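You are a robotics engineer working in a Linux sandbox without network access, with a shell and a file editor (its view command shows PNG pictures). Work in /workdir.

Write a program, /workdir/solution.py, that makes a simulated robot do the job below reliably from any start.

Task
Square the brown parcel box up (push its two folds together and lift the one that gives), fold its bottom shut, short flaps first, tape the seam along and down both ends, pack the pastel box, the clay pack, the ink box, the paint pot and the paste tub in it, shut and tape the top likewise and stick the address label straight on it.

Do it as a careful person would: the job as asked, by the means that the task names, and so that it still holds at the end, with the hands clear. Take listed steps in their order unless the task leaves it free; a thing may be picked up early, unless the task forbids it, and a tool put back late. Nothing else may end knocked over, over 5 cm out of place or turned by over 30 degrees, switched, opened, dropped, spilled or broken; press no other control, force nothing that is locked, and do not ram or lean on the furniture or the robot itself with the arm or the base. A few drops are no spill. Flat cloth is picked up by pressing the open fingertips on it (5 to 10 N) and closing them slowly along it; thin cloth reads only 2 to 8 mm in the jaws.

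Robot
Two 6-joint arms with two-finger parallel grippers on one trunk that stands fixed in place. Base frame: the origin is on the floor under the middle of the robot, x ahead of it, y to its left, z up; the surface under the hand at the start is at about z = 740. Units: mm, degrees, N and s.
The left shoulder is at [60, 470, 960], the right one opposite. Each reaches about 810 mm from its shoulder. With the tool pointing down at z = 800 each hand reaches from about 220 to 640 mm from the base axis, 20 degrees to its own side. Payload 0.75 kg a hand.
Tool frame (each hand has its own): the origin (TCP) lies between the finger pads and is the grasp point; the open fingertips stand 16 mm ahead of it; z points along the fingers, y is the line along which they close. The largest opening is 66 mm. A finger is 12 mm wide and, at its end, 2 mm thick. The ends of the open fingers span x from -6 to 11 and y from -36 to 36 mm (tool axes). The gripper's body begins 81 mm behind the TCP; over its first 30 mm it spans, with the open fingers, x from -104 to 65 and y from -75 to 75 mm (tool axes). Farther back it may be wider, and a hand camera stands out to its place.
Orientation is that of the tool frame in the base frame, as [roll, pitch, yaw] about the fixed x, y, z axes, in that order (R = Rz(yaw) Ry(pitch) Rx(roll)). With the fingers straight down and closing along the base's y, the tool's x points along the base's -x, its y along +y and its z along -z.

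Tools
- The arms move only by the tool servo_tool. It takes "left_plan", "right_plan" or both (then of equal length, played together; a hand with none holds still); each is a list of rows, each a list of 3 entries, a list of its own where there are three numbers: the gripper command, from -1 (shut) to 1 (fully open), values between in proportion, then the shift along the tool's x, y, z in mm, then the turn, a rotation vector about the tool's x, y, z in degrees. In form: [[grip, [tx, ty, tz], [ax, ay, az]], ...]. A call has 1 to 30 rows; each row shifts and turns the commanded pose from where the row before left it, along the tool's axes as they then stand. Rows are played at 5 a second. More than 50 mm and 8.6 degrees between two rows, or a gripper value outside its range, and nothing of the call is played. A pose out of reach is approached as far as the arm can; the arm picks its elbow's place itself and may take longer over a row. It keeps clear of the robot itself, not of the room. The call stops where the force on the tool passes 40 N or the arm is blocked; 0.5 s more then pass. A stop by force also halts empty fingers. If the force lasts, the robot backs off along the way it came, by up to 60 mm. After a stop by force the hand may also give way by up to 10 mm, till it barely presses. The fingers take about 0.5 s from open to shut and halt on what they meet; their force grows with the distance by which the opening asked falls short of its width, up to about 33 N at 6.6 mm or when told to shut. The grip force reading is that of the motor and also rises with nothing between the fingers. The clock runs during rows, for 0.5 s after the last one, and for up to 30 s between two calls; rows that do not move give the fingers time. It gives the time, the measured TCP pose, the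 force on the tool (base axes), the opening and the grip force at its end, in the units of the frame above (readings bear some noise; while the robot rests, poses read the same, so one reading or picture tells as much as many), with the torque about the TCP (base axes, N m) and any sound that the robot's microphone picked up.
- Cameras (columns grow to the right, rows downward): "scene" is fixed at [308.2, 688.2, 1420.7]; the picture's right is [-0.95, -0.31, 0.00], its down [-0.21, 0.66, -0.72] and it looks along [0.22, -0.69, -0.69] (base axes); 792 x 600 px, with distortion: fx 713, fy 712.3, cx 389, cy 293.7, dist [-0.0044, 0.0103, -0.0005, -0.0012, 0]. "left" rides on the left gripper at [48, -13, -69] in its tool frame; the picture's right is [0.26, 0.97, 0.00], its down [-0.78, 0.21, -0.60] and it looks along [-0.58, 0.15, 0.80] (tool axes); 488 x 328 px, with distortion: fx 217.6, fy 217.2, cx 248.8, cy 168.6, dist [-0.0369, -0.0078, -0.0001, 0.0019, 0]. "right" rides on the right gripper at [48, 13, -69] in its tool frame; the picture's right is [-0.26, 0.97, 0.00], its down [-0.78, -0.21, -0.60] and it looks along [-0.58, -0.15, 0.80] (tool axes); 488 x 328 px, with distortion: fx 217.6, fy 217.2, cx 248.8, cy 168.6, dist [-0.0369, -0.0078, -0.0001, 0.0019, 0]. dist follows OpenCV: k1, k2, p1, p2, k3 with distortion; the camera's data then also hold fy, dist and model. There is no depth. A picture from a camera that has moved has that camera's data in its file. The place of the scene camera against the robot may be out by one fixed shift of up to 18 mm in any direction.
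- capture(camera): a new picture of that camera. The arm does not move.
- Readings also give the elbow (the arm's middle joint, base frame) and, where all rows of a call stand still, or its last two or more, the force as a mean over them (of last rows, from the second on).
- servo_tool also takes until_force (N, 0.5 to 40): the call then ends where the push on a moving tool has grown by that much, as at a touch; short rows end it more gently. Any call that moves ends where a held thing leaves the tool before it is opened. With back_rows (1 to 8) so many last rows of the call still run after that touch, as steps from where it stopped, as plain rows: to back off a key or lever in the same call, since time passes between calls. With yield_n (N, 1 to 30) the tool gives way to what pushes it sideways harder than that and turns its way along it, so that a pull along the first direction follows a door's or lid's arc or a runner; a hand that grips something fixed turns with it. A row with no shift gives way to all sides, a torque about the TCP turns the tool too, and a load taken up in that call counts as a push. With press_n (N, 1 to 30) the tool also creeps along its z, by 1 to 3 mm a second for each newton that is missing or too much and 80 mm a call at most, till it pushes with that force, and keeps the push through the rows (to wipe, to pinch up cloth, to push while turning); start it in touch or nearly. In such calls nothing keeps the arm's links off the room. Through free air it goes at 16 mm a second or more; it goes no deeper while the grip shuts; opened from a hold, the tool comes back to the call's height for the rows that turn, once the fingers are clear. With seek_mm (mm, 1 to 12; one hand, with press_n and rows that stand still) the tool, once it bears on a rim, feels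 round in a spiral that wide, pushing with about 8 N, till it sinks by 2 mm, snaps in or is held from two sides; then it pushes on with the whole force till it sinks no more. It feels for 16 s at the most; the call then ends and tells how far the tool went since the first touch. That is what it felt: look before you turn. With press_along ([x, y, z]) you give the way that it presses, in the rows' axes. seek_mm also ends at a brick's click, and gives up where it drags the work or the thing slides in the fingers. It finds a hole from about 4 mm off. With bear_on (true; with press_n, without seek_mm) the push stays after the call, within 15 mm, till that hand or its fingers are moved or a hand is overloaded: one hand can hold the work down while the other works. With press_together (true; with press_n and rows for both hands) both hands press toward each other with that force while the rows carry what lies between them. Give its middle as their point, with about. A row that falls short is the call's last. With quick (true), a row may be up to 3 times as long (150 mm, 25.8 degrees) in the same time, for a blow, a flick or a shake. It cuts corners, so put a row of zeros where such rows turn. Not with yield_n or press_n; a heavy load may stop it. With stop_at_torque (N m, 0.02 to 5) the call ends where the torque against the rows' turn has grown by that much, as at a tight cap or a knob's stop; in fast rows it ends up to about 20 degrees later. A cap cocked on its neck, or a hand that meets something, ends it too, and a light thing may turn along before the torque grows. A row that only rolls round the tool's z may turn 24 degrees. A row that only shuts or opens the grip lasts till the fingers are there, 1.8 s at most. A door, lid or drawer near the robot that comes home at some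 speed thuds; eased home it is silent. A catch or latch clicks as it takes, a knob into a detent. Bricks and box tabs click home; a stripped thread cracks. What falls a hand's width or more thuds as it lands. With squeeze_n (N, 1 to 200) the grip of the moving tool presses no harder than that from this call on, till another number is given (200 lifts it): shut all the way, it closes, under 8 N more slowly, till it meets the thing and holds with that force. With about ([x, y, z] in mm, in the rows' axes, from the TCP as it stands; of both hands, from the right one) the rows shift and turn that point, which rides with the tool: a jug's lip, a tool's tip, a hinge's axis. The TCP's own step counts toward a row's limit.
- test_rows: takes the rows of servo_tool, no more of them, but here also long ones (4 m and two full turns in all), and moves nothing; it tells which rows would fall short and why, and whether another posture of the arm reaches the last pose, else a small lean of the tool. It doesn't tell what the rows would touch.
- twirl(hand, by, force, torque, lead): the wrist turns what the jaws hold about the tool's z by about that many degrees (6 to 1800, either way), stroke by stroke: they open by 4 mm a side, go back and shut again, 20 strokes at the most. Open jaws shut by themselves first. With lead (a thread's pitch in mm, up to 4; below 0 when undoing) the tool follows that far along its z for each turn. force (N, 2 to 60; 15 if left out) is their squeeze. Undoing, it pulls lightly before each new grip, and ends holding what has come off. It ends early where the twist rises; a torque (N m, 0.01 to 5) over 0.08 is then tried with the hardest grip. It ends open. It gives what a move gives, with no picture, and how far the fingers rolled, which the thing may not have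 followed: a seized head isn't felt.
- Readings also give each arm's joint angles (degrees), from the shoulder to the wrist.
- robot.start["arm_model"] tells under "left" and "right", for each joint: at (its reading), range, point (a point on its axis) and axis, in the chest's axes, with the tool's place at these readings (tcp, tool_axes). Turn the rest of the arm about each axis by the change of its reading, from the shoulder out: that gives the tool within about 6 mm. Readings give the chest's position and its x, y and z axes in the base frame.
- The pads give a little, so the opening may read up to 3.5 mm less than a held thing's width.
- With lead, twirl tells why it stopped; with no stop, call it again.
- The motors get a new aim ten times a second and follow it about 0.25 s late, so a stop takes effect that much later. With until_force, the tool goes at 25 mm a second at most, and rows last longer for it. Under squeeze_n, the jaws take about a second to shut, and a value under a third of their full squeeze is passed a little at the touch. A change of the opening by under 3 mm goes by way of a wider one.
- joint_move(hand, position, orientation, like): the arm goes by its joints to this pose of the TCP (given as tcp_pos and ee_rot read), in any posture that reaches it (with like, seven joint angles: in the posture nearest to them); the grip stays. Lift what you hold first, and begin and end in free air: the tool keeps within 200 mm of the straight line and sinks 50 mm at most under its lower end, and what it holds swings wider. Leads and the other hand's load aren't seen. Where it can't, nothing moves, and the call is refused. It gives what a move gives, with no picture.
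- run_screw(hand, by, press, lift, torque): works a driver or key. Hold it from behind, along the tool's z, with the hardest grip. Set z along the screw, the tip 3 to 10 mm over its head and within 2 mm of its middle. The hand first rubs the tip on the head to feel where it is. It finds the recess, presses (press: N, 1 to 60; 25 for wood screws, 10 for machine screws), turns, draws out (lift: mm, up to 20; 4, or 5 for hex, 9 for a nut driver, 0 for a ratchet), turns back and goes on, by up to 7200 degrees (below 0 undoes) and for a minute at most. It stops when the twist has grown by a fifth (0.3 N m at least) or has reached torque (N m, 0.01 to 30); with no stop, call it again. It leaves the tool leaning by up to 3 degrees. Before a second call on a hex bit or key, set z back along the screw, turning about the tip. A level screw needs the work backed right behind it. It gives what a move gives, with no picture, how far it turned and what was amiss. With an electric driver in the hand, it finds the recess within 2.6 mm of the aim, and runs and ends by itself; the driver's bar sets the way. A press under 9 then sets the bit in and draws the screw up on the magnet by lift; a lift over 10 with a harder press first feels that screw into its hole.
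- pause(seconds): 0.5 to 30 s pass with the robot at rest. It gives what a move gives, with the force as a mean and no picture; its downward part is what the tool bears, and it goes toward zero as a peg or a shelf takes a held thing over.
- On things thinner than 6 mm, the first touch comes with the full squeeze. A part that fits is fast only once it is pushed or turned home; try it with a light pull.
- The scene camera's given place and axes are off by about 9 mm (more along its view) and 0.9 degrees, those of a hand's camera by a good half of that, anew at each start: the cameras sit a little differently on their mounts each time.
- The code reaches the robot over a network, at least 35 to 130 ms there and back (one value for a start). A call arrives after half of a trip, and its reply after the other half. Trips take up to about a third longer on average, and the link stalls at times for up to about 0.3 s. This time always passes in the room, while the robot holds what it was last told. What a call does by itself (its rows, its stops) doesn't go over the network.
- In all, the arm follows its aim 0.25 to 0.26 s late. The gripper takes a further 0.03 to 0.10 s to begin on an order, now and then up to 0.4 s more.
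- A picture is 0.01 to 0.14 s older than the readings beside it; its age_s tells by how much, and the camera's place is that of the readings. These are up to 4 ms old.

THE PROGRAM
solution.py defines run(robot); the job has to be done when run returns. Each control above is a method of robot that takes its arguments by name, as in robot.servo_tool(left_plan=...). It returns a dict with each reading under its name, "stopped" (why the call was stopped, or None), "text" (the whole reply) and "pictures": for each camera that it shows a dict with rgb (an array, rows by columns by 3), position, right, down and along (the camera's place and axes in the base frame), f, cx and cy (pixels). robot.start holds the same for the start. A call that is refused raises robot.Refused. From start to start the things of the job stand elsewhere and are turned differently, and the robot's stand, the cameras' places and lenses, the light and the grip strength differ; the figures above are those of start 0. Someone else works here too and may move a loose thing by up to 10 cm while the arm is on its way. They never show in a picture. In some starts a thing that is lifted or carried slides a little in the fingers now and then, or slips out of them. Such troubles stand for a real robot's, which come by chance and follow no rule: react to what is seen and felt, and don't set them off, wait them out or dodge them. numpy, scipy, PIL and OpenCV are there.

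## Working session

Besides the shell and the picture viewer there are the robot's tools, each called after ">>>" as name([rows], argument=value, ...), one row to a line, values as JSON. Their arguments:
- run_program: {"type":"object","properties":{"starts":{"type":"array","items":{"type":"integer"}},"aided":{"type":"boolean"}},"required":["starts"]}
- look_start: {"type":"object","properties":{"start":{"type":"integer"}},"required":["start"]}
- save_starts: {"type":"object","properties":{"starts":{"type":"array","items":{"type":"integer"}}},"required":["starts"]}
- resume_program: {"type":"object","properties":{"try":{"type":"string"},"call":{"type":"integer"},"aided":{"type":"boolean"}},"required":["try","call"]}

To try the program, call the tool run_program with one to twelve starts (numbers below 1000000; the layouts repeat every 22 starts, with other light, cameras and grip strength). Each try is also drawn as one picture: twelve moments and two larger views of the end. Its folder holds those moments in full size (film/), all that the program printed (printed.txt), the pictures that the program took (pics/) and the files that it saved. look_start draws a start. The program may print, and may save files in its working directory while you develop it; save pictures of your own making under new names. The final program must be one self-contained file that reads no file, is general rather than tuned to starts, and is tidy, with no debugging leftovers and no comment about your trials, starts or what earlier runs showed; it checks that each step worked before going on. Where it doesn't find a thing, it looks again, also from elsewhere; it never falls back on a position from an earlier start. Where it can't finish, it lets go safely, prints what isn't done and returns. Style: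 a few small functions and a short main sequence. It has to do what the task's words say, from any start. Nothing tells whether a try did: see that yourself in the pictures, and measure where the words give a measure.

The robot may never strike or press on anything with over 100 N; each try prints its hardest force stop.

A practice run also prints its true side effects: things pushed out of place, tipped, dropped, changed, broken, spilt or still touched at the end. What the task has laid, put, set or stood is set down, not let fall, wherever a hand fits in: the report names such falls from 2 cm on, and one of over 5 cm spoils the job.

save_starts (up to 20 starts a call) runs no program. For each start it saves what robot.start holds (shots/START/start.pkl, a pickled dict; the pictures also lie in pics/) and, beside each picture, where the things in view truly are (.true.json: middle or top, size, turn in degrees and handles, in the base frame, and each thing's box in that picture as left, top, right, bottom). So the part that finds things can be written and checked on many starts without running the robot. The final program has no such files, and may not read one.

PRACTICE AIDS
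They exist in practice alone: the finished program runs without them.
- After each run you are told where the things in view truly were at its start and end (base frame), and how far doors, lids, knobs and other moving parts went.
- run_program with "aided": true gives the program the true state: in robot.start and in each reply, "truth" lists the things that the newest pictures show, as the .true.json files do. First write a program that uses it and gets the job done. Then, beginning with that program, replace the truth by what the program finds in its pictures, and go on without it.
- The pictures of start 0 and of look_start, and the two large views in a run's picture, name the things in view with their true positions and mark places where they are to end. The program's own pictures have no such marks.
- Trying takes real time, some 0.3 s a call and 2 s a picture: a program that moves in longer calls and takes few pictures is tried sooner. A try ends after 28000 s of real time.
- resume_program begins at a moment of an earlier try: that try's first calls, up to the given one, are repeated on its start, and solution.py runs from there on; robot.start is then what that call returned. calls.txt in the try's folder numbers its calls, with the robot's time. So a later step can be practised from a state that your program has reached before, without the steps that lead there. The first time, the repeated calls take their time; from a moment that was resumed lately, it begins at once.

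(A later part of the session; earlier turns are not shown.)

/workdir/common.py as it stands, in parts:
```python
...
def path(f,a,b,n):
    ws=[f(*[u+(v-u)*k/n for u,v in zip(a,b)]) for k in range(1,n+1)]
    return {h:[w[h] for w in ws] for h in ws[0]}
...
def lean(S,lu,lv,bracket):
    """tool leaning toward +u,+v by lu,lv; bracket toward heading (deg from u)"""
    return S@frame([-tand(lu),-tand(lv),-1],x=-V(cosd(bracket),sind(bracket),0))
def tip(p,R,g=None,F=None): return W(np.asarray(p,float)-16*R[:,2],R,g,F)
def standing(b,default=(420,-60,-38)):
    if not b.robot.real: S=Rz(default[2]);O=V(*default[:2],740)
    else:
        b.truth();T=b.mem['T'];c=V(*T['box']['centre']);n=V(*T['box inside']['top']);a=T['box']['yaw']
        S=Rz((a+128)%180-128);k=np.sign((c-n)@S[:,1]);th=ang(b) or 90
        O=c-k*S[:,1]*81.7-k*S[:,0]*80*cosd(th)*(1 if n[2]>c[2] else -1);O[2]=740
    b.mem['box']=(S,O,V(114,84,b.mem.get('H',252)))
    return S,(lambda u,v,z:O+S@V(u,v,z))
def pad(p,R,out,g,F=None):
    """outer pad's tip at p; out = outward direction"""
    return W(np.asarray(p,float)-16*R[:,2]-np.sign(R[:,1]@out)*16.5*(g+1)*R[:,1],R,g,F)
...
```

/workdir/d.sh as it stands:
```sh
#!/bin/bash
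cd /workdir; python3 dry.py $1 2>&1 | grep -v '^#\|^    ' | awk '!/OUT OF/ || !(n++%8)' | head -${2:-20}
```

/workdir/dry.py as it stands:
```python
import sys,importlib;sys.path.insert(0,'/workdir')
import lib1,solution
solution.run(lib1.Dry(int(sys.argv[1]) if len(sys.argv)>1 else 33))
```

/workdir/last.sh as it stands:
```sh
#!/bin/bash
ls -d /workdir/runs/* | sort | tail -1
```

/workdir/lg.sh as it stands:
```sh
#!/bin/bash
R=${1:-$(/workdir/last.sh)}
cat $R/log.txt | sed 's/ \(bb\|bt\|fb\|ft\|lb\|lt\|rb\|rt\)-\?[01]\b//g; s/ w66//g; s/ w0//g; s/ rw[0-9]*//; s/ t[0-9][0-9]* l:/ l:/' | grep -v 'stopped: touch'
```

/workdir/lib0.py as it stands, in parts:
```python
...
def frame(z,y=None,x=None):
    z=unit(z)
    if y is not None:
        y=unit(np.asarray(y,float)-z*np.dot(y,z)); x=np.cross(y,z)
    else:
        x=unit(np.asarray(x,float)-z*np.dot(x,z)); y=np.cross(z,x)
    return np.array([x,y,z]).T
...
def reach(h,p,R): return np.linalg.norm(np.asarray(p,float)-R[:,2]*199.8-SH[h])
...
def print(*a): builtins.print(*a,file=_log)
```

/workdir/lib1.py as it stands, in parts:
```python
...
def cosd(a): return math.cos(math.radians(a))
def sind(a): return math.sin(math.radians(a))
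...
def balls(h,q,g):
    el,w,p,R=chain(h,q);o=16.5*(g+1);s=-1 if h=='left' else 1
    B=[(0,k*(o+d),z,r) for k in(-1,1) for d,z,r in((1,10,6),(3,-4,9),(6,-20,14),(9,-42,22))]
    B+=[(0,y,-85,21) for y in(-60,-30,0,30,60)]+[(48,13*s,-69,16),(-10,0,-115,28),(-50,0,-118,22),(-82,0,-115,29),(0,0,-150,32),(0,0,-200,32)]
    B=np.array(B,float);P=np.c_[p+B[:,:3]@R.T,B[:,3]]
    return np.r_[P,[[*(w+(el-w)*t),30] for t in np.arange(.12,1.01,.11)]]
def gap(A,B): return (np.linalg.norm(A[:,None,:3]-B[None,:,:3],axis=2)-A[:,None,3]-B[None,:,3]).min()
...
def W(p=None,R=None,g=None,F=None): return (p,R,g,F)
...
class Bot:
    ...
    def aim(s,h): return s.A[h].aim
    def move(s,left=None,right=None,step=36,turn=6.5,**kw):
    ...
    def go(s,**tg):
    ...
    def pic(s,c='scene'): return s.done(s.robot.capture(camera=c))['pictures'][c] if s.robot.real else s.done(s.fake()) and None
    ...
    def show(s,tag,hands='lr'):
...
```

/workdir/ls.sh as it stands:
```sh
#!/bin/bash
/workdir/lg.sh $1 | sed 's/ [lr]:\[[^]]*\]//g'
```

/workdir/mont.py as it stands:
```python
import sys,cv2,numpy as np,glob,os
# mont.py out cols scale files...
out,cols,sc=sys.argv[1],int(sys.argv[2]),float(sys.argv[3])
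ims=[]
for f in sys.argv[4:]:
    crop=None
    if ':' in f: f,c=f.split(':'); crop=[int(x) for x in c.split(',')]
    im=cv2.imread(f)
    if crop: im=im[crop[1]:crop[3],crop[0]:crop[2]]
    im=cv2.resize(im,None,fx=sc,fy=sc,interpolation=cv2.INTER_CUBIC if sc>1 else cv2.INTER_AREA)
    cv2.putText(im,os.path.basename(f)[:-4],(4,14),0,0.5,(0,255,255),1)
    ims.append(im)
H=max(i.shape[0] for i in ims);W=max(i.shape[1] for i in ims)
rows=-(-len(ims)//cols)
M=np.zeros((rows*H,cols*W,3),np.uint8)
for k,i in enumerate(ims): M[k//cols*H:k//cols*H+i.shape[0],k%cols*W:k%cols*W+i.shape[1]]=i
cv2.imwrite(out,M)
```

View /workdir/v/a.png

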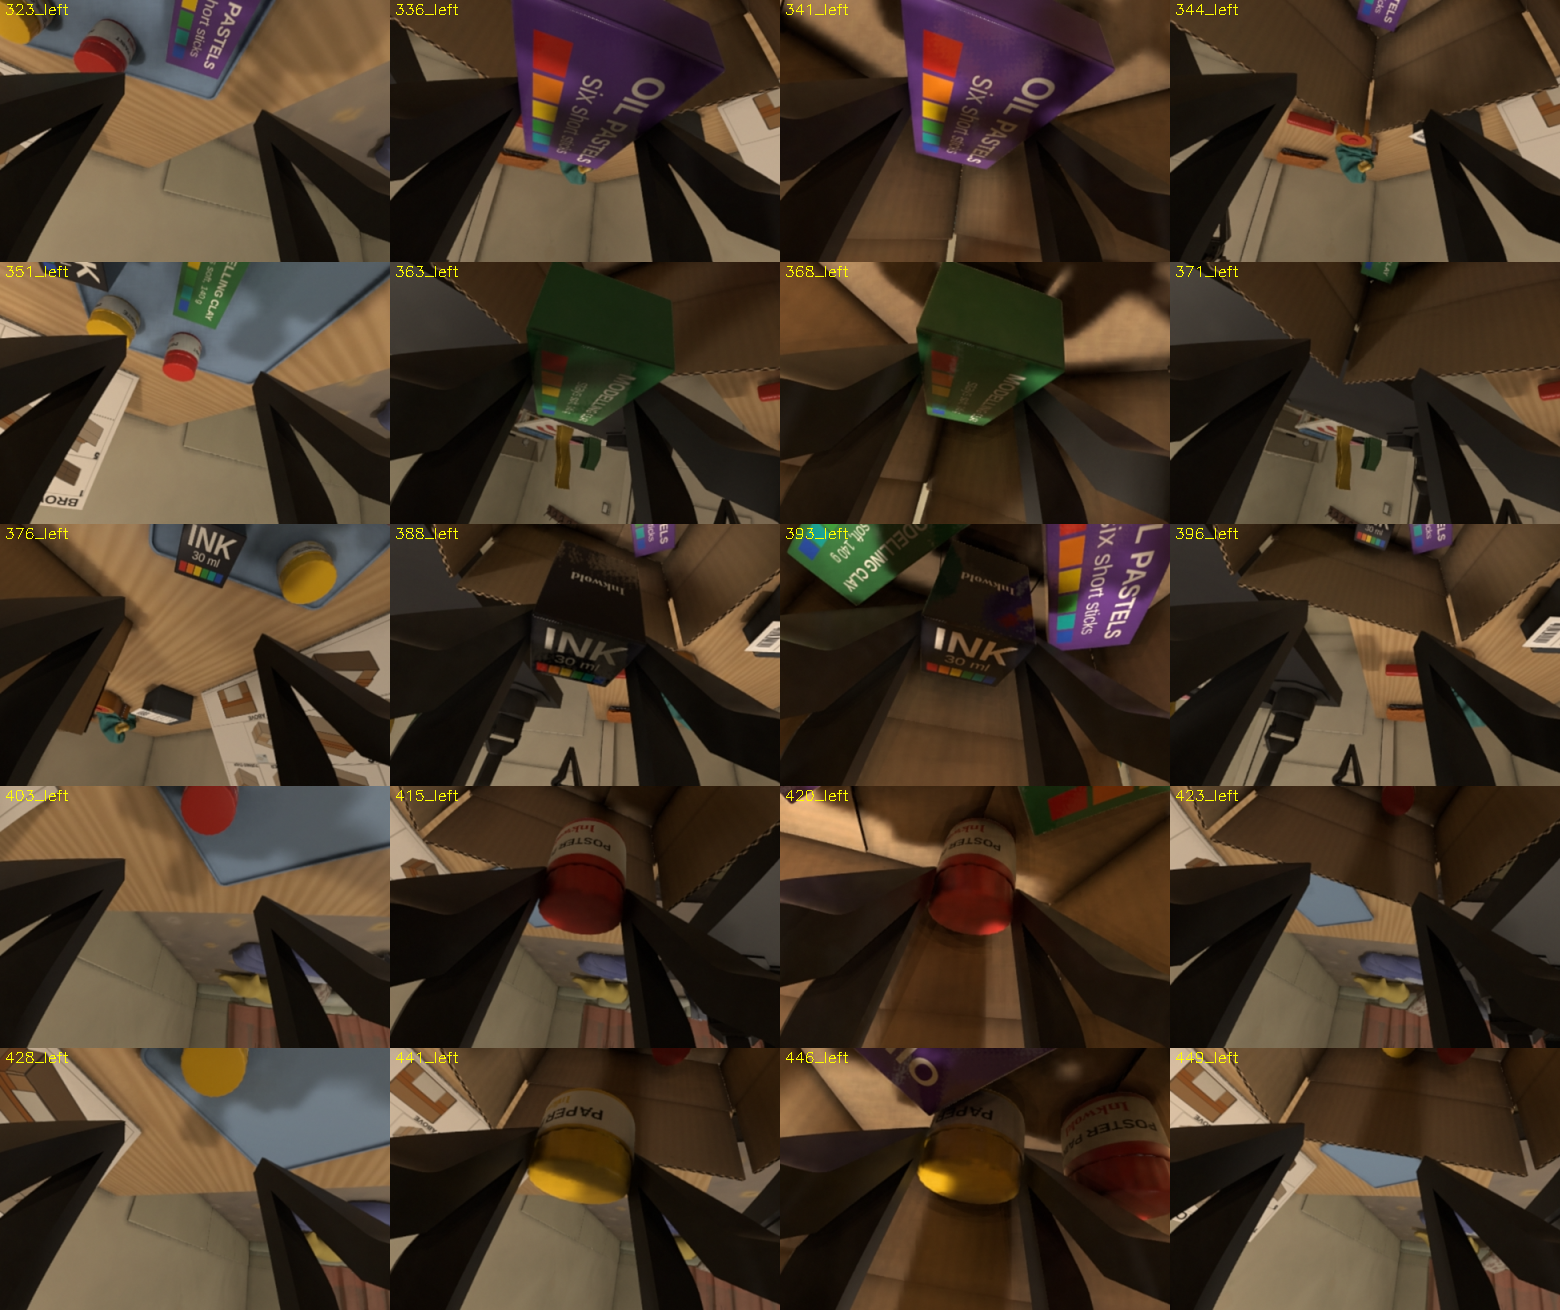

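```bash
cd /workdir; for n in 044 047 048 049; do echo == $n; ./ls.sh runs/${n}_start33 | cut -c1-150; done
```

```text
== 044
[419.3 -59.6 740. ] [ 78.8 -61.6  -0. ]
#89 at e[-2 -1 8] F[0 0 2] w33 e[1 -1 6] F[4 2 0] w33 | box[477 -1 866] y142 t90 lw83 rb-2
#90 0 e[-1 0 7] F[-3 7 -1] w33 e[-1 1 9] F[7 4 1] w33 | box[477 -1 866] y142 t90 lw83
#91 10 e[0 -2 7] F[-6 9 -1] w33 e[-4 2 8] F[11 2 -1] w33 | box[478 -3 867] y140 t90 lb13 lw83 rb14
#92 20 e[-2 -2 6] F[-7 9 -2] w33 e[0 -2 9] F[10 1 2] w33 | box[478 -4 866] y140 t90 lb18 lw83 rb22
#93 35 e[-5 -3 6] F[-7 10 0] w33 e[2 -2 10] F[11 0 4] w33 | box[477 -5 866] y140 t90 bb-2 lb32 lw83 rb37
#94 50 e[-6 -3 6] F[-8 9 2] w33 e[3 -4 11] F[9 0 4] w33 | box[476 -4 866] y139 t90 bb-3 fb-2 lb46 lw85 rb50
  WARN #95 {'arms': (-1, 3)}
#95 70 e[-3 -3 6] F[-6 9 2] w33 e[4 -6 12] F[5 0 5] w33 | box[476 -4 866] y139 t90 bb-2 fb-2 lb67 lw87 rb70
  WARN #96 {'arms': (-9, 3)}
#96 90 e[-3 -1 12] F[-3 3 12] w33 e[6 -5 18] F[1 -2 18] w32 | box[476 -3 866] y139 t90 bb-4 fb-2 lb82 lw87 rb84
  WARN #97 {'arms': (-9, 0)}
#97 110 e[-6 -2 4] F[-1 0 3] w32 e[4 -4 7] F[2 3 6] w32 | box[472 -6 866] y139 t90 bb-6 bt3 fb-2 lb115 lw88 rb114
  WARN #98 {'arms': (-5, 0)}
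#98 125 e[-3 -1 7] F[6 -10 1] w32 e[0 0 4] F[-5 0 3] w32 | box[469 -4 866] y139 t90 bb-5 lb130 lw89 rb126
#99 140 e[2 0 13] F[10 -13 3] w31 e[-5 10 11] F[-8 3 8] w31 | box[469 0 866] y139 t90 bb-5 ft2 lb132 lw90 rb130
#100 155 e[10 -1 21] F[14 -16 6] w30 e[-13 19 16] F[-13 4 11] w31 | box[469 4 866] y139 t90 bb-5 ft3 lb132 lw91 rb130
#101 170 e[16 -2 28] F[16 -17 7] w30 e[-21 29 21] F[-13 6 13] w30 | box[468 10 866] y139 t90 bb-6 ft4 lb133 lw92 rb129
  WARN #103 {'arms': (-2, 5)}
#105 short e[-1 0 10] F[4 -7 0] w33 e[0 -2 10] F[2 1 -2] w33 | box[471 -9 866] y137 t90 bb-2 lb77 lw90 rb75
== 047
[415.  -67.5 740. ] [ 73.1 -68.2  -0. ]
#110 grip e[0 -1 9] F[-2 5 0] w2 e[-2 -3 6] F[3 2 1] | box[471 -8 867] y138 t90 bb-2 fb-2 lb76 lw87 rb74
#111 hold e[1 0 9] F[-3 3 7] w2 e[3 -2 14] F[1 0 8] | box[473 -6 866] y138 t90 bb-5 fb-2 lb98 lw88 rb88
#113 12 e[2 -1 10] F[1 4 12] w2 e[3 -2 12] F[0 -1 5] | box[472 -7 866] y138 t90 bb-5 bt2 fb8 lb100 lw88 rb90
#114 25 e[1 -2 11] F[2 4 12] w2 e[3 -3 10] F[1 -3 4] | box[471 -8 866] y138 t90 bb-5 bt2 fb21 lb102 lw88 rb91
#115 40 e[-1 -4 12] F[3 1 15] w2 e[3 -3 10] F[0 -1 4] | box[471 -8 867] y138 t90 bb-4 bt2 fb37 lb103 lw88 rb92
#116 55 e[-4 -6 10] F[3 0 14] w2 e[2 -3 9] F[0 0 3] | box[470 -8 867] y138 t90 bb-4 bt2 fb54 lb103 lw88 rb92
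#118 out e[-4 -7 10] F[3 0 15] w2 e[-2 -2 7] F[-4 -6 -3] | box[470 -9 867] y138 t90 bt3 fb54 lb89 lw88 rb86
#121 0 e[-4 -7 10] F[2 0 14] w3 e[-2 -2 6] F[-3 -2 -1] | box[470 -9 867] y138 t90 bt3 fb54 lb89 lw88 rb86
#122 10 e[-1 -4 9] F[4 1 14] w3 e[0 -1 5] F[-5 -5 0] | box[473 -5 866] y138 t90 bb6 fb55 ft2 lb89 lw88 rb86
#123 20 e[2 -2 9] F[2 1 14] w3 e[-1 -4 4] F[-5 -5 0] | box[477 -1 866] y139 t90 bb7 fb55 ft5 lb89 lw88 rb86
#124 35 e[7 2 8] F[5 2 12] w3 e[1 -5 4] F[-6 -7 0] | box[483 10 866] y144 t89 bb8 fb57 ft7 lb89 lw88 rb86
#125 50 e[12 6 8] F[6 2 12] w3 e[0 -7 2] F[-7 -9 1] | box[488 18 866] y147 t89 bb8 fb57 ft9 lb89 lw88 rb87
#126 70 e[18 12 6] F[6 4 12] w3 e[-1 -10 -1] F[-7 -9 2] | box[493 27 864] y149 t88 bb5 fb58 ft12 lb89 lw88 rb87
#127 92 e[20 15 5] F[6 7 11] w3 e[1 -10 7] F[-6 -10 13] | box[496 33 863] y150 t89 bb2 fb58 ft16 lb89 lw88 rb86
== 048
[413.6 -68.1 740. ] [ 74.3 -66.9  -0. ]
#120 68 e[0 -2 8] F[2 0 15] w3 e[0 -4 2] F[4 1 1] | box[470 -4 869] y138 t90 fb68 lb89 lw88 rb88
#121 78 e[1 -1 12] F[0 3 21] w2 e[0 -4 2] F[4 1 1] | box[471 -4 869] y138 t90 fb74 ft3 lb89 lw88 rb88
#125 rel e[0 -3 8] F[1 -5 -1] w20 e[0 -4 2] F[3 2 0] | box[471 -9 866] y137 t90 fb36 ft2 lb88 lw88 rb83
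#129 grip e[-1 -3 7] F[-1 5 10] w2 e[-1 -4 3] F[2 0 0] | box[470 -7 866] y138 t90 bb2 fb36 lb88 rb83
#130 20 e[2 2 6] F[0 -6 6] w2 e[-1 -4 3] F[2 1 -1] | box[469 3 866] y139 t90 bb21 bt-3 fb28 lb85 rb84
#131 40 e[3 3 3] F[-2 0 12] w2 e[-1 -4 3] F[1 1 0] | box[468 6 866] y139 t90 bb44 fb28 lb86 rb87
#132 55 e[3 1 1] F[-3 1 12] w3 e[-1 -4 3] F[2 0 0] | box[468 6 866] y139 t90 bb60 fb28 lb88 rb88
#133 68 e[-2 -3 5] F[0 1 16] w2 e[-1 -4 3] F[2 1 0] | box[467 4 866] y140 t90 bb67 fb28 lb88 rb88
#134 78 e[-3 -6 16] F[-3 3 25] w4 e[-1 -4 3] F[2 0 -1] | box[469 7 867] y142 t90 bb67 bt2 fb28 lb88 rb89
#138 rel e[2 -3 7] F[2 -4 -2] w20 e[-1 -4 4] F[1 0 0] | box[466 7 866] y141 t90 bb35 fb28 lb86 rb87
#140 a e[-1 0 9] F[1 -1 3] e[-1 -4 4] F[1 1 0] | box[500 25 866] y125 t90 bb31 fb28 lb85 lw90 rb85
#141 b e[0 -1 8] F[0 -1 2] e[-1 -4 4] F[1 0 0] | box[500 25 866] y125 t90 bb31 fb28 lb85 lw90 rb85
#142 c e[-5 0 -2] F[0 -2 10] e[-1 -4 4] F[0 0 -1] | box[501 26 866] y125 t90 bb31 fb28 lb85 lw90 rb97
== 049
[416.7 -56.8 740. ] [ 77.7 -62.9  -0. ]
  WARN #140 box left [72 64 59 56 54 51 50 49 47 44 41 38 35 32 28 25 22 17 11  9 13 18 26 28 34]
#141 at e[1 0 8] F[1 0 2] w49 e[-1 0 7] F[0 1 2] | box[469 6 866] y141 t90 bb35 fb31 lb86 lw89 rb87
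#142 35 e[3 2 7] F[0 2 2] w49 e[-1 -1 8] F[-4 -3 1] | box[467 6 866] y142 t90 bb35 fb33 lb86 lw89 rb86
#143 55 e[3 2 8] F[2 0 4] w50 e[-1 -1 7] F[-5 -4 2] | box[466 7 866] y142 t90 bb55 fb53 lb88 lw90 rb88
#144 75 e[4 3 6] F[2 2 6] w49 e[-1 -1 7] F[-4 -5 5] | box[467 8 866] y142 t90 bb78 fb75 lb89 lw90 rb89
#145 92 e[6 4 9] F[-1 4 15] w49 e[-1 -1 14] F[-3 -4 17] | box[468 10 866] y142 t90 bb90 bt-2 fb90 lb90 lw90 rb90
#146 across e[4 2 9] F[-2 5 14] w50 e[-1 -1 14] F[-2 -3 15] | box[468 10 866] y142 t90 bb90 fb90 lb90 lw90 rb90
#148 held e[2 -1 9] F[1 -2 14] w49 e[-1 -1 6] F[2 2 -2] | box[465 7 866] y142 t90 bb89 fb90 lb90 lw90 rb90
#152 x e[2 -1 9] F[1 -1 15] w49 e[0 0 4] F[-5 -1 -1] | box[465 7 866] y142 t90 bb89 fb90 lb90 lw90 rb90
```

```bash
cd /workdir; cat >> common.py <<'EOF'
def flap_point(half,H,a,r,off=0):
    """distance from the middle and height of a point on a flap's outer face"""
    return half-r*sind(a)+(3.4+off)*cosd(a),H+r*cosd(a)+(3.4+off)*sind(a)-7
def close_flaps(b,S,P,H):
    u_,v_=S[:,0],S[:,1]
    RL=lean(S,-50,0,90);RR=lean(S,0,-3,90)
    def short(a,r=58,off=0,F=0):
        u,z=flap_point(110,H-4,a,r,off)
        return dict(left=tip(P(-u,10,z),RL,-1,S@V(cosd(a),0,-sind(a))*F),right=pad(P(u,-12,z),RR,u_,1,S@V(-cosd(a),0,-sind(a))*F))
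    b.go(left=tip(P(-150,10,H+90),RL,-1),right=pad(P(133,-12,H+110),RR,u_,1))
    b.move(**short(0,off=18));b.show('at')
    for a,F in((0,0),(30,1),(60,1),(85,1)): b.move(**short(a,F=F),step=8);b.show(a)
    b.move(left=short(112,50,F=1)['left'],right=short(98,62,F=1)['right'],step=8);b.show('deep')
    b.move(right=tip(P(0,-12,H-18),RR,F=-Z),step=6);b.show('centre');b.move(right=tip(P(0,-12,H-26),RR));b.pic('right');b.pic()
    RL=lean(S,-25,20,0)
    def long(a,r=58,off=0,F=0,u=-70,RL=RL):
        v,z=flap_point(80,H,a,r,off)
        return dict(left=pad(P(u,v,z),RL,v_,.5,S@V(0,-cosd(a),-sind(a))*F),right=tip(P(50,-v,z),lean(S,15,-35,90),-1,S@V(0,cosd(a),-sind(a))*F))
    b.move(left=[W(b.aim('left')[0]+S@V(-30,0,50),F=0*Z),tip(P(-150,10,H+100),b.aim('left')[1])]);b.show('left out')
    b.go(left=pad(P(-70,100,H+105),RL,v_,.5));b.move(left=long(0,off=16)['left']);b.show('at')
    for a in (0,15,30,50): b.move(left=long(a,F=1)['left'],step=8);b.show(a)
    b.pic()
    b.move(right=tip(P(0,-25,H+110),RR,F=0*Z));b.show('right out')
    b.move(left=long(72,F=2,u=-55)['left'],right=tip(P(50,-110,H+110),lean(S,15,-35,90),-1),step=15);b.show(72)
    b.move(left=long(92,F=8,u=-40,r=52)['left'],right=long(0,off=20)['right'],step=15);b.show(92)
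    for a,F in((0,0),(20,1),(50,1),(75,2),(92,5)): b.move(right=long(a,F=F)['right'],step=8);b.show(a)
    b.move(left=tip(P(-40,0,H-4),lean(S,-25,0,0),F=-10*Z));b.show('across')
    b.move(right=tip(P(50,-60,H+70),lean(S,15,-35,90),F=0*Z));b.pic();b.show('held');b.pic('left')
EOF
cat > solution.py <<'EOF'
import sys,time; sys.path.insert(0,'/workdir')
from common import *
@safe
def run(robot):
    b=Bot(robot,('043_start33',87))
    S,P=standing(b,(419,-60,-38))
    close_flaps(b,S,P,172)
EOF
./d.sh 33
```

```text
  WARN #94 {'left J6': (-7, 4)}
  WARN #95 {'arms': (-8, 3)}
  WARN #96 {'arms': (-8, 0)}
  WARN #99 {'arms': (-7, 0), 'left J6': (-7, 0)}
  WARN #100 box left [44 39 35 31 27 21 16 11  6  3  5 10 14 18 24 29]
  WARN #103 {'arms': (0, 2)}
  WARN #104 {'arms': (-13, 2)}
  WARN #105 {'arms': (-22, 3)}
  WARN #107 {'arms': (-24, 2)}
```

```bash
cd /workdir; cat > srch.py <<'EOF'
from common import *
import builtins,itertools
pr=builtins.print
def marg(h,w):
    p,R=w[:2];d=604-reach(h,p,R)
    if d<0: return d,None
    q=ik(h,p,R)
    if q is None: return -9,None
    return min(d,np.minimum(q-LO,HI-q).min(),q[4]-8),q
def slab(B,S,O,lo,hi):
    q=(B[:,:3]-O)@S;return (np.linalg.norm(np.maximum(np.maximum(np.array(lo)-q,q-np.array(hi)),0),axis=1)-B[:,3]).min()
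def both(l,r):
    a,qa=marg('left',l);c,qc=marg('right',r)
    if qa is None or qc is None: return min(a,c),-99,None,None
    A=balls('left',qa,l[2]);C=balls('right',qc,r[2]);return min(a,c),gap(A,C),A,C
CASES=[(V(415,-58,740),Rz(-38),172),(V(405,-20,740),Rz(-32),91)]
EOF
cat > t5.py <<'EOF'
from srch import *
res=[]
for lu,lv,br,v,r in itertools.product((-30,-40,-50,-58),(-25,0,15,30),range(0,360,30),(-30,0,30,50),(50,)):
    m=[];g=[];s=[]
    for O,S,H in CASES:
        P=lambda u,v,z:O+S@V(u,v,z);RL=lean(S,lu,lv,br);RR=lean(S,0,-3,90)
        for a,rr in((0,58),(60,58),(112,r)):
            u,z=flap_point(110,H-4,a,rr);l=tip(P(-u,v,z),RL,-1)
            w=tip(P(0,-12,H-24),RR,1) if a>100 else pad(P(u,-12,z),RR,S[:,0],1)
            x,y,A,C=both(l,w);m.append(x);g.append(y)
            if A is not None: s+=[slab(A[8:],S,O,(-110,80,H),(110,84,H+80)),slab(A[8:],S,O,(-110,-84,H),(110,-80,H+80)),slab(A[8:],S,O,(-114,-84,0),(114,84,H)),slab(A[:8],S,O,(-110,80,H),(110,84,H+80))]
    if min(m)>0: res.append((min(min(m),min(g),min(s)+3),lu,lv,br,v,round(min(m)),round(min(g)),round(min(s))))
for r in sorted(res,reverse=True)[:12]: pr(r)
EOF
python3 t5.py
```

```text
(np.float64(22.037454430376194), -58, -25, 330, -30, 23, 25, 19)
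(np.float64(20.667930155909048), -58, -25, 270, 50, 23, 27, 18)
(np.float64(20.23416701509862), -58, -25, 210, 30, 23, 27, 17)
(np.float64(20.074401863248852), -58, -25, 120, 50, 20, 30, 17)
(np.float64(19.948206185353463), -58, -25, 300, -30, 23, 20, 19)
(np.float64(19.11740531916819), -58, 0, 0, -30, 19, 25, 17)
(np.float64(18.83392705775063), -58, -25, 120, 30, 19, 28, 17)
(np.float64(18.65334864362123), -58, -25, 150, 30, 23, 19, 19)
(np.float64(16.465632494612144), -58, -25, 270, 30, 23, 16, 14)
(np.float64(16.263816647385653), -58, -25, 240, 0, 23, 16, 15)
(np.float64(16.06768523514405), -58, 0, 300, 0, 16, 23, 18)
(np.float64(16.06768523514405), -58, 0, 210, 0, 16, 23, 21)
```

```bash
cd /workdir; sed -i 's/(-30,-40,-50,-58),(-25,0,15,30),range(0,360,30),(-30,0,30,50),(50,)/(-35,-42,-48),(-25,-12,0,15),range(0,360,30),(-40,-20,0,30,50),(45,)/; s/(112,r)/(108,r)/; s/res.append((min(min(m),min(g),min(s)+3),/res.append((round(min(min(m),min(g),min(s)+3)),/' t5.py; python3 t5.py
cat > t6.py <<'EOF'
from srch import *
res=[]
for lu,lv,br,u in itertools.product((-10,-20,-30,-40),(10,20,30,40),(-60,-30,0,30,60,180),(-80,-60,-40)):
    m=[];g=[];s=[]
    for O,S,H in CASES:
        P=lambda u,v,z:O+S@V(u,v,z);RL=lean(S,lu,lv,br);RR=lean(S,0,-3,90)
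        for a in (0,25,50):
            v,z=flap_point(80,H,a,58);l=tip(P(u,v,z),RL,-1)
            for dz in (-24,20,70):
                x,y,A,C=both(l,tip(P(0,-12-(dz>0)*13,H+dz),RR,1));m.append(x);g.append(y)
    if min(m)>0: res.append((round(min(min(m),min(g))),lu,lv,br,u,round(min(m)),round(min(g))))
for r in sorted(res,reverse=True)[:12]: pr(r)
pr()
res=[]
for lu,lv,br,u in itertools.product((0,15,30,40),(-20,-35,-45),(30,60,90,120,150),(50,70,85)):
    m=[];g=[];s=[]
    for O,S,H in CASES:
        P=lambda u,v,z:O+S@V(u,v,z);RR=lean(S,lu,lv,br)
        for a in (0,45,92):
            v,z=flap_point(80,H,a,58)
            for l in (tip(P(-40,0,H),lean(S,-25,0,0),.5),tip(P(-40,28,H),lean(S,-25,20,0),-1)):
                x,y,A,C=both(l,tip(P(u,-v,z),RR,-1));m.append(x);g.append(y)
    if min(m)>0: res.append((round(min(min(m),min(g))),round(min(g)),lu,lv,br,u,round(min(m))))
for r in sorted(res,reverse=True)[:12]: pr(r)
EOF
python3 t6.py
```

```text
(15, -42, 0, 330, 0, 15, 19, 12)
(15, -48, 0, 330, 0, 15, 23, 14)
(15, -48, 0, 210, 0, 15, 20, 14)
(15, -48, 0, 0, 0, 15, 22, 13)
(15, -48, -12, 270, 50, 20, 26, 12)
(14, -42, 0, 330, -20, 17, 16, 11)
(14, -48, -12, 30, 30, 23, 14, 17)
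(14, -48, -25, 150, 0, 21, 14, 12)
(14, -48, -25, 30, 50, 23, 14, 14)
(13, -42, 0, 210, 0, 15, 13, 12)
(13, -42, 0, 30, 0, 15, 13, 12)
(13, -42, 0, 0, 0, 15, 15, 10)
(23, -20, 40, 30, -80, 23, 36)
(23, -20, 40, 0, -80, 23, 28)
(23, -20, 40, -60, -80, 23, 27)
(23, -20, 30, 30, -80, 23, 36)
(23, -20, 30, -60, -80, 23, 28)
(23, -30, 40, 60, -80, 23, 37)
(23, -30, 40, 30, -60, 23, 31)
(23, -30, 40, 30, -80, 23, 41)
(23, -30, 40, 0, -60, 23, 31)
(23, -30, 40, 0, -80, 23, 41)
(23, -30, 40, -30, -80, 23, 29)
(23, -30, 40, -60, -60, 23, 31)

(20, 112, 40, -35, 120, 85, 20)
(20, 110, 40, -45, 120, 85, 20)
(20, 106, 40, -45, 30, 85, 20)
(20, 102, 40, -35, 30, 85, 20)
(20, 101, 40, -45, 90, 85, 20)
(20, 99, 40, -45, 60, 85, 20)
(20, 98, 40, -35, 120, 70, 20)
(20, 96, 40, -35, 90, 85, 20)
(20, 96, 40, -45, 120, 70, 20)
(20, 95, 40, -35, 60, 85, 20)
(20, 94, 30, -45, 30, 85, 20)
(20, 93, 40, -45, 30, 70, 20)
```

```bash
cd /workdir; python3 - <<'EOF'
s=open('common.py').read()
a=s.index('def close_flaps')
t=s[a:].replace("RL=lean(S,-50,0,90)","RL=lean(S,-46,0,0)").replace("P(-u,10,z)","P(-u,0,z)").replace("P(-150,10,","P(-150,0,").replace("short(112,50,F=1)","short(110,48,F=1)").replace("RL=lean(S,-25,20,0)","RL=lean(S,-28,38,10)").replace("lean(S,15,-35,90)","lean(S,25,-35,90)").replace("P(50,","P(55,").replace("H+100),b.aim","H+110),b.aim").replace("P(-70,100,H+105)","P(-70,100,H+115)")
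t=t.replace("W(b.aim('left')[0]+S@V(-30,0,50),F=0*Z)","W(b.aim('left')[0]+S@V(-55,0,50),F=0*Z)")
open('common.py','w').write(s[:a]+t)
EOF
./d.sh 33
```

```text
  WARN #95 {'arms': (-3, 3)}
  WARN #96 {'arms': (-3, 0)}
  WARN #100 box left [47 34 23 15  8  1  2  9 21 38]
  WARN #104 {'arms': (-4, 2)}
  WARN #105 {'arms': (-20, 3)}
  WARN #107 {'arms': (-20, 0)}
```

```bash
cd /workdir; python3 - <<'EOF'
s=open('common.py').read()
s=s.replace("b.move(right=tip(P(0,-25,H+110),RR,F=0*Z))","b.move(right=[tip(P(0,-15,H+15),RR,F=0*Z),tip(P(45,-20,H+50),RR),tip(P(60,-30,H+115),RR)])").replace("lean(S,-28,38,10)","lean(S,-32,36,25)").replace("u=-70,RL","u=-75,RL").replace("b.go(left=pad(P(-70,100,H+115)","b.go(left=pad(P(-110,110,H+125)")
s=s.replace("tip(P(-150,0,H+110),b.aim","tip(P(-150,20,H+125),b.aim")
open('common.py','w').write(s)
EOF
./d.sh 33
```

```text
  WARN #95 {'arms': (-3, 3)}
  WARN #96 {'arms': (-3, 0)}
  WARN #104 {'arms': (0, 2)}
  WARN #105 {'arms': (-17, 3)}
  WARN #107 {'arms': (-17, 0)}
```

>>> resume_program(try="043_start33", call=87, aided=true)

```text
start 33: the program ran to its end; ended at 216 s after 31 calls; force stops 2, the hardest at 47 N; side effects: pc carton back bottom is still touched; pc carton front bottom is still touched; picture: runs/063_start33/film.png
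truly, at the start (base frame, mm): brown parcel box middle [465.0, -25.0, 742.0], turned -90.0 degrees; pastel box middle [524.0, 411.0, 757.0], turned 19.0 degrees; brown parcel box inside top [425.0, -25.0, 823.0], turned -90.0 degrees; clay pack middle [508.0, 320.0, 760.0], turned 19.0 degrees; ink box middle [529.0, 243.0, 773.0], turned 19.0 degrees; paint pot middle [607.0, 355.0, 769.0], turned 109.0 degrees; paste tub middle [619.0, 274.0, 764.0], turned 109.0 degrees; address label middle [679.0, -180.0, 815.0], turned -90.0 degrees; goods tray middle [550.0, 335.0, 745.0], turned 19.0 degrees; brown parcel box front bottom flap middle [379.0, -25.0, 742.0], turned to 0.0 degrees (shut 90.0, open 0.0); brown parcel box left bottom flap middle [383.0, 5.0, 748.0], turned to 0.0 degrees (shut 90.0, open 0.0); brown parcel box back bottom flap middle [379.0, -185.0, 751.0], turned to 0.0 degrees (shut 90.0, open 0.0); brown parcel box right bottom flap middle [383.0, -215.0, 745.0], turned to -0.0 degrees (shut 90.0, open 0.0); brown parcel box left wall middle [465.0, 5.0, 748.0], turned to 2.0 degrees (shut 90.0, open 0.0); brown parcel box back wall middle [465.0, -185.0, 751.0], turned to 178.0 degrees (shut 90.0, open 0.0); brown parcel box right wall middle [465.0, -215.0, 745.0], turned to 2.0 degrees (shut 90.0, open 0.0)
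truly, at the end (base frame, mm): brown parcel box middle [428.0, 16.0, 868.0], turned 174.0 degrees; pastel box middle [524.0, 411.0, 757.0], turned 19.0 degrees; clay pack middle [508.0, 320.0, 760.0], turned 19.0 degrees; ink box middle [529.0, 243.0, 773.0], turned 19.0 degrees; paint pot middle [607.0, 355.0, 769.0], turned 109.0 degrees; paste tub middle [619.0, 274.0, 764.0], turned 109.0 degrees; address label middle [679.0, -180.0, 815.0], turned -90.0 degrees; brown parcel box front bottom flap middle [426.0, 12.0, 954.0], turned to 5.2 degrees (shut 90.0, open 0.0); brown parcel box back bottom flap middle [409.0, -144.0, 955.0], turned to 4.7 degrees (shut 90.0, open 0.0); brown parcel box left bottom flap middle [494.0, -74.0, 931.0], turned to 61.7 degrees (shut 90.0, open 0.0); brown parcel box right bottom flap middle [343.0, -57.0, 928.0], turned to 61.7 degrees (shut 90.0, open 0.0); brown parcel box back wall middle [411.0, -147.0, 869.0], turned to 90.1 degrees (shut 90.0, open 0.0); brown parcel box left wall middle [531.0, -78.0, 871.0], turned to 89.9 degrees (shut 90.0, open 0.0); brown parcel box front top flap middle [430.0, 12.0, 782.0], turned to 5.0 degrees (shut 90.0, open 0.0); brown parcel box right wall middle [308.0, -54.0, 866.0], turned to 89.9 degrees (shut 90.0, open 0.0); brown parcel box left top flap middle [531.0, -78.0, 788.0], turned to 1.3 degrees (shut 90.0, open 0.0)
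truly, parts that move: brown parcel box front bottom flap turns from 90 (shut) to 0 (open) degrees: 0 at the start, -9.1 to 5.8 on the way, 5.2 at the end; brown parcel box left bottom flap turns from 90 (shut) to 0 (open) degrees: 0 at the start, 0 to 103.9 on the way, 61.7 at the end; brown parcel box back bottom flap turns from 90 (shut) to 0 (open) degrees: 0 at the start, -9 to 7.8 on the way, 4.7 at the end; brown parcel box right bottom flap turns from 90 (shut) to 0 (open) degrees: -0 at the start, -5.2 to 111.3 on the way, 61.7 at the end; brown parcel box left wall turns from 90 (shut) to 0 (open) degrees: 2 at the start, 2 to 135 on the way, 89.9 at the end; brown parcel box back wall turns from 90 (shut) to 0 (open) degrees: 178 at the start, 45 to 178 on the way, 90.1 at the end; brown parcel box right wall turns from 90 (shut) to 0 (open) degrees: 2 at the start, 2 to 135 on the way, 89.9 at the end; brown parcel box right top flap turns from 90 (shut) to 0 (open) degrees: -0 at the start, -0 to 0.1 on the way, 0.1 at the end
```

```bash
cd /workdir; ./ls.sh | cut -c1-150; R=$(./last.sh); python3 mont.py v/a.png 3 0.8 $(ls $R/pics/*.png | tail -5)
```

```text
#89 at e[0 0 7] F[0 0 1] e[2 0 11] F[9 7 2] | box[478 -2 866] y141 t90 lw83 rb-2
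#90 0 e[-1 -1 7] F[-2 5 0] e[-1 2 9] F[7 7 2] | box[478 -2 866] y141 t90 lw83
#91 30 e[-7 -2 8] F[-6 7 2] e[12 -12 12] F[9 2 1] | box[484 -13 866] y141 t90 lb13 lw80 rb20
#92 60 e[-8 -6 14] F[-7 8 7] e[13 -11 18] F[8 3 6] | box[484 -13 866] y140 t90 bb-6 fb-4 lb41 lw82 rb47
#93 85 e[2 -5 20] F[-2 2 8] e[11 -9 15] F[1 -1 7] | box[486 -8 866] y139 t90 bb-3 fb-3 lb74 lw87 rb74
#94 deep e[4 -2 14] F[2 -1 4] e[8 -6 11] F[2 0 6] | box[481 -3 866] y139 t90 fb-2 lb93 lw88 rb111
  WARN #95 {'arms': (-3, 3)}
#95 centre e[3 -1 11] F[1 -2 4] e[7 -5 8] F[5 3 4] | box[468 7 866] y139 t90 fb-2 lb98 lw88 rb109
  WARN #96 {'arms': (-3, 0)}
#99 left out e[-2 0 7] F[0 0 -4] e[4 -2 12] F[2 0 5] | box[464 10 866] y140 t90 bb-2 fb-2 lb102 lw88 rb62
#101 at e[0 1 9] F[-4 3 0] w49 e[4 -2 11] F[1 0 5] | box[464 10 866] y140 t90 bb-2 lb103 lw88 rb62
#102 0 e[1 1 10] F[-4 4 0] w49 e[4 -2 11] F[0 -1 6] | box[463 10 866] y140 t90 bb-2 fb3 lb104 lw88 rb62
#103 15 e[4 1 11] F[0 1 1] w50 e[2 0 11] F[-1 -2 6] | box[452 13 866] y145 t90 bb-2 fb6 lb104 lw88 rb62
  WARN #104 {'arms': (0, 2)}
#104 30 e[1 2 8] F[2 1 2] w50 e[2 0 11] F[-1 -1 4] | box[436 13 866] y153 t90 bb-2 fb6 lb104 lw88 rb62
  WARN #105 {'arms': (-17, 3)}
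#105 50 e[4 4 8] F[2 1 3] w49 e[2 0 10] F[0 -1 4] | box[424 9 866] y159 t90 bb-2 fb5 lb104 lw88 rb62
  WARN #107 {'arms': (-17, 0)}
#107 right out e[-4 -1 7] F[-1 0 2] w49 e[-1 -1 8] F[-6 -5 -2] | box[415 3 866] y162 t90 lb62 lw88 rb61
#108 72 e[-2 0 5] F[-3 4 0] w49 e[-1 -1 7] F[5 2 0] | box[413 -14 866] y162 t90 lb62 lw88 rb61
#109 92 e[1 7 -5] F[-3 4 4] w50 e[1 6 34] F[-2 -4 24] | box[414 -9 866] y162 t90 bb3 fb-6 ft3 lb62 lw89 rb61
  stopped: stopped in row 1 (left hand): the held thing left the tool; the commanded pose is now the measured one
#110 0 e[2 8 -5] F[0 -1 2] w49 e[0 0 0] F[-1 -1 1] | box[414 -8 866] y162 t90 bb3 fb-6 ft3 lb62 lw89 rb61
#111 20 e[19 22 -7] F[-1 9 0] w50 e[11 -6 36] F[-9 -14 23] | box[430 9 865] y167 t90 bb5 fb-3 ft12 lb62 lw90 rb61
#112 50 e[26 29 -9] F[2 9 0] w51 e[22 -15 51] F[-14 -19 28] | box[437 17 862] y174 t89 bb5 fb-2 ft18 lb62 lw90 rb61
  stopped: stopped in row 3 (right hand): the force on the tool passed its limit at 40 N (the readings are from after the
#113 75 e[28 31 -9] F[2 -1 1] w50 e[0 0 0] F[2 -1 2] | box[439 18 863] y176 t89 bb5 fb-4 ft16 lb62 lw90 rb61
  stopped: stopped in row 8 (right hand): the force on the tool passed its limit at 47 N (the readings are from after the
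#114 92 e[36 38 -9] F[2 -2 2] w49 e[0 0 0] F[-3 -2 1] w2 | box[443 26 863] y175 t88 bb5 fb-3 ft17 lb62 lw90 rb61
#115 across e[53 47 9] F[2 7 12] w49 e[0 -1 0] F[-3 -2 0] w2 | box[432 26 866] y179 t90 bb4 fb5 ft5 lb62 lw90 rb62
#117 held e[46 40 10] F[3 4 13] w49 e[7 -5 13] F[5 1 1] | box[428 15 868] y174 t90 bb5 fb5 ft5 lb62 lw90 rb62
```

View /workdir/v/a.png

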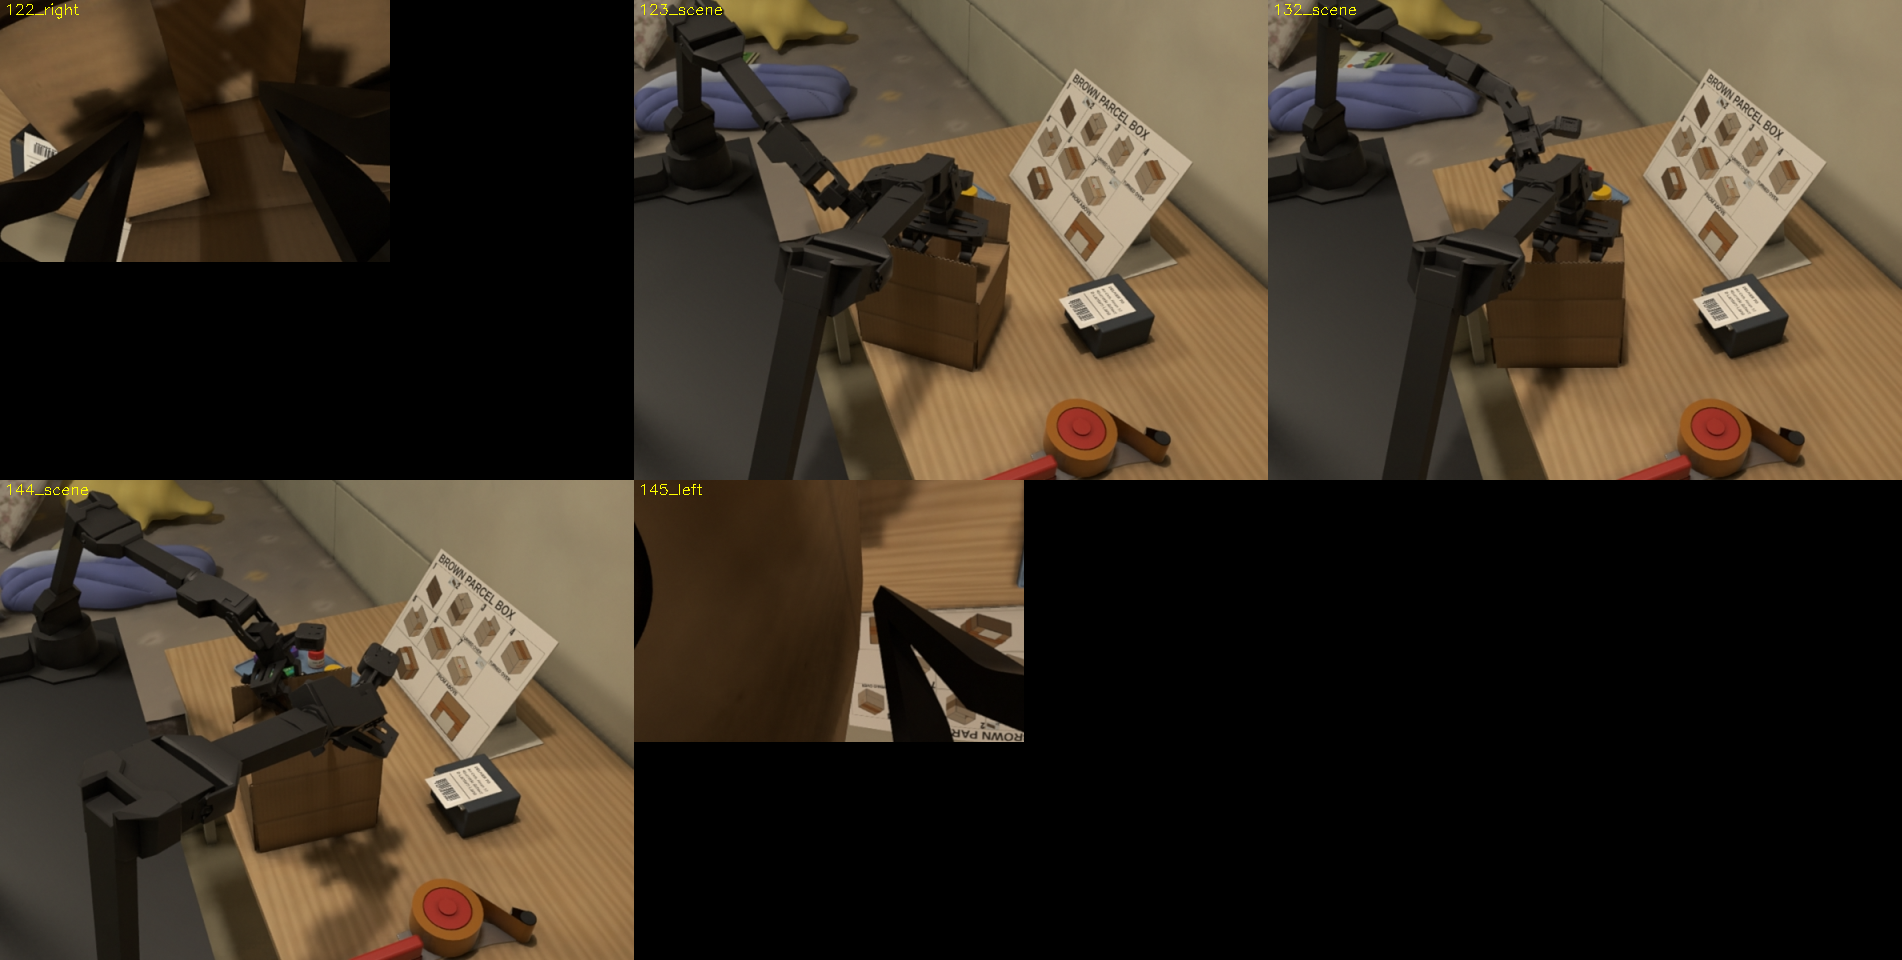

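```bash
cd /workdir; python3 - <<'EOF'
s=open('common.py').read()
s=s[:s.index('def close_flaps')]+'''def fold_short(b,S,P,H,most=112):
    u_,v_=S[:,0],S[:,1]
    RL=lean(S,-40,0,0);RR=lean(S,35,-15,90)
    def short(a,r=56,off=0,F=0):
        u,z=flap_point(110,H-4,a,r,off)
        return dict(left=tip(P(-u,0,z),RL,-1,S@V(cosd(a),0,-sind(a))*F),right=tip(P(u,0,z),RR,-1,S@V(-cosd(a),0,-sind(a))*F))
    b.go(left=tip(P(-150,0,H+90),RL,-1),right=tip(P(150,0,H+90),RR,-1))
    b.move(**short(0,off=18));b.show('at')
    for a,F in((0,0),(30,3),(60,3),(85,3),(most,3)): b.move(**short(a,F=F),step=8);b.show(a)
    b.move(**path(short,[most],[45],4));b.pic();b.show('short')
def straddle(S,P,H,a,g,up=0,back=0,F=None):
    """left hand astride the near end of the -v flap, turned by a about its inner fingertip"""
    R=S@Rx(-a)@frame([sind(48),0,-cosd(48)],x=-X);half=16.5*(g+1)
    return tip(P(-62,-63,H-16+up)-half*(S@Rx(-a))[:,1]-back*R[:,2],R,g,F)
def fold_long(b,S,P,H):
    u_,v_=S[:,0],S[:,1]
    RR=lean(S,35,0,90);RP=lean(S,25,-35,90);RL=lean(S,-25,15,0)
    b.move(left=W(b.aim('left')[0]+S@V(-70,0,40)))
    b.go(left=straddle(S,P,H,0,.2,50,80),right=tip(P(72,30,H+50),RR,-1))
    b.move(left=straddle(S,P,H,0,.2,50));b.pic('left');b.show('astride')
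    b.move(left=straddle(S,P,H,0,.2,0,F=-3*Z),right=tip(P(58,30,H-18),RR,F=-3*Z),step=10);b.pic('left');b.show('held')
    for a,g in((20,0),(35,-.25),(50,-.45),(62,-.55)): b.move(left=straddle(S,P,H,a,g),turn=4);b.show(a)
    b.pic();b.pic('left')
    def long(a,r=58,off=0,F=0):
        v,z=flap_point(80,H,a,r,off)
        return dict(left=pad(P(-40,v,z),RL,v_,.5,S@V(0,-cosd(a),-sind(a))*F),right=tip(P(50,-v,z),RP,-1,S@V(0,cosd(a),-sind(a))*F))
    b.move(right=[tip(P(75,30,H+85),RR,F=0*Z),tip(P(55,-55,H+90),RP),long(48,off=0)['right']]);b.show('right on')
    b.move(left=straddle(S,P,H,50,-.2,10,75,F=0*Z),step=15);b.show('left out')
    b.move(right=long(92,r=52,F=8)['right'],step=8);b.show('flat')
    b.move(left=W(P(-190,20,H+130)));b.go(left=pad(P(-40,100,H+115),RL,v_,.5));b.move(left=long(0,off=16)['left']);b.show('at')
    for a,F in((0,0),(20,2),(50,2),(75,3),(92,5)): b.move(left=long(a,F=F)['left'],step=8);b.show(a)
    b.move(left=tip(P(-40,0,H-4),lean(S,-25,0,0),F=-10*Z));b.show('across')
    b.move(right=tip(P(50,-60,H+70),RP,F=0*Z));b.pic();b.show('held');b.pic('left')
'''
open('common.py','w').write(s)
EOF
cat > solution.py <<'EOF'
import sys,time; sys.path.insert(0,'/workdir')
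from common import *
@safe
def run(robot):
    b=Bot(robot,('043_start33',87))
    S,P=standing(b,(419,-60,-38))
    fold_short(b,S,P,172)
    S,P=standing(b,(419,-60,-38));print(P(0,0,0))
    fold_long(b,S,P,172)
EOF
./d.sh 33
```

```text
OUT OF REACH go right [ 542.2 -160.6 1014.8] 620.284897918424
EXC RuntimeError('reach') [('run', 7), ('fold_short', 92), ('go', 117)]
```

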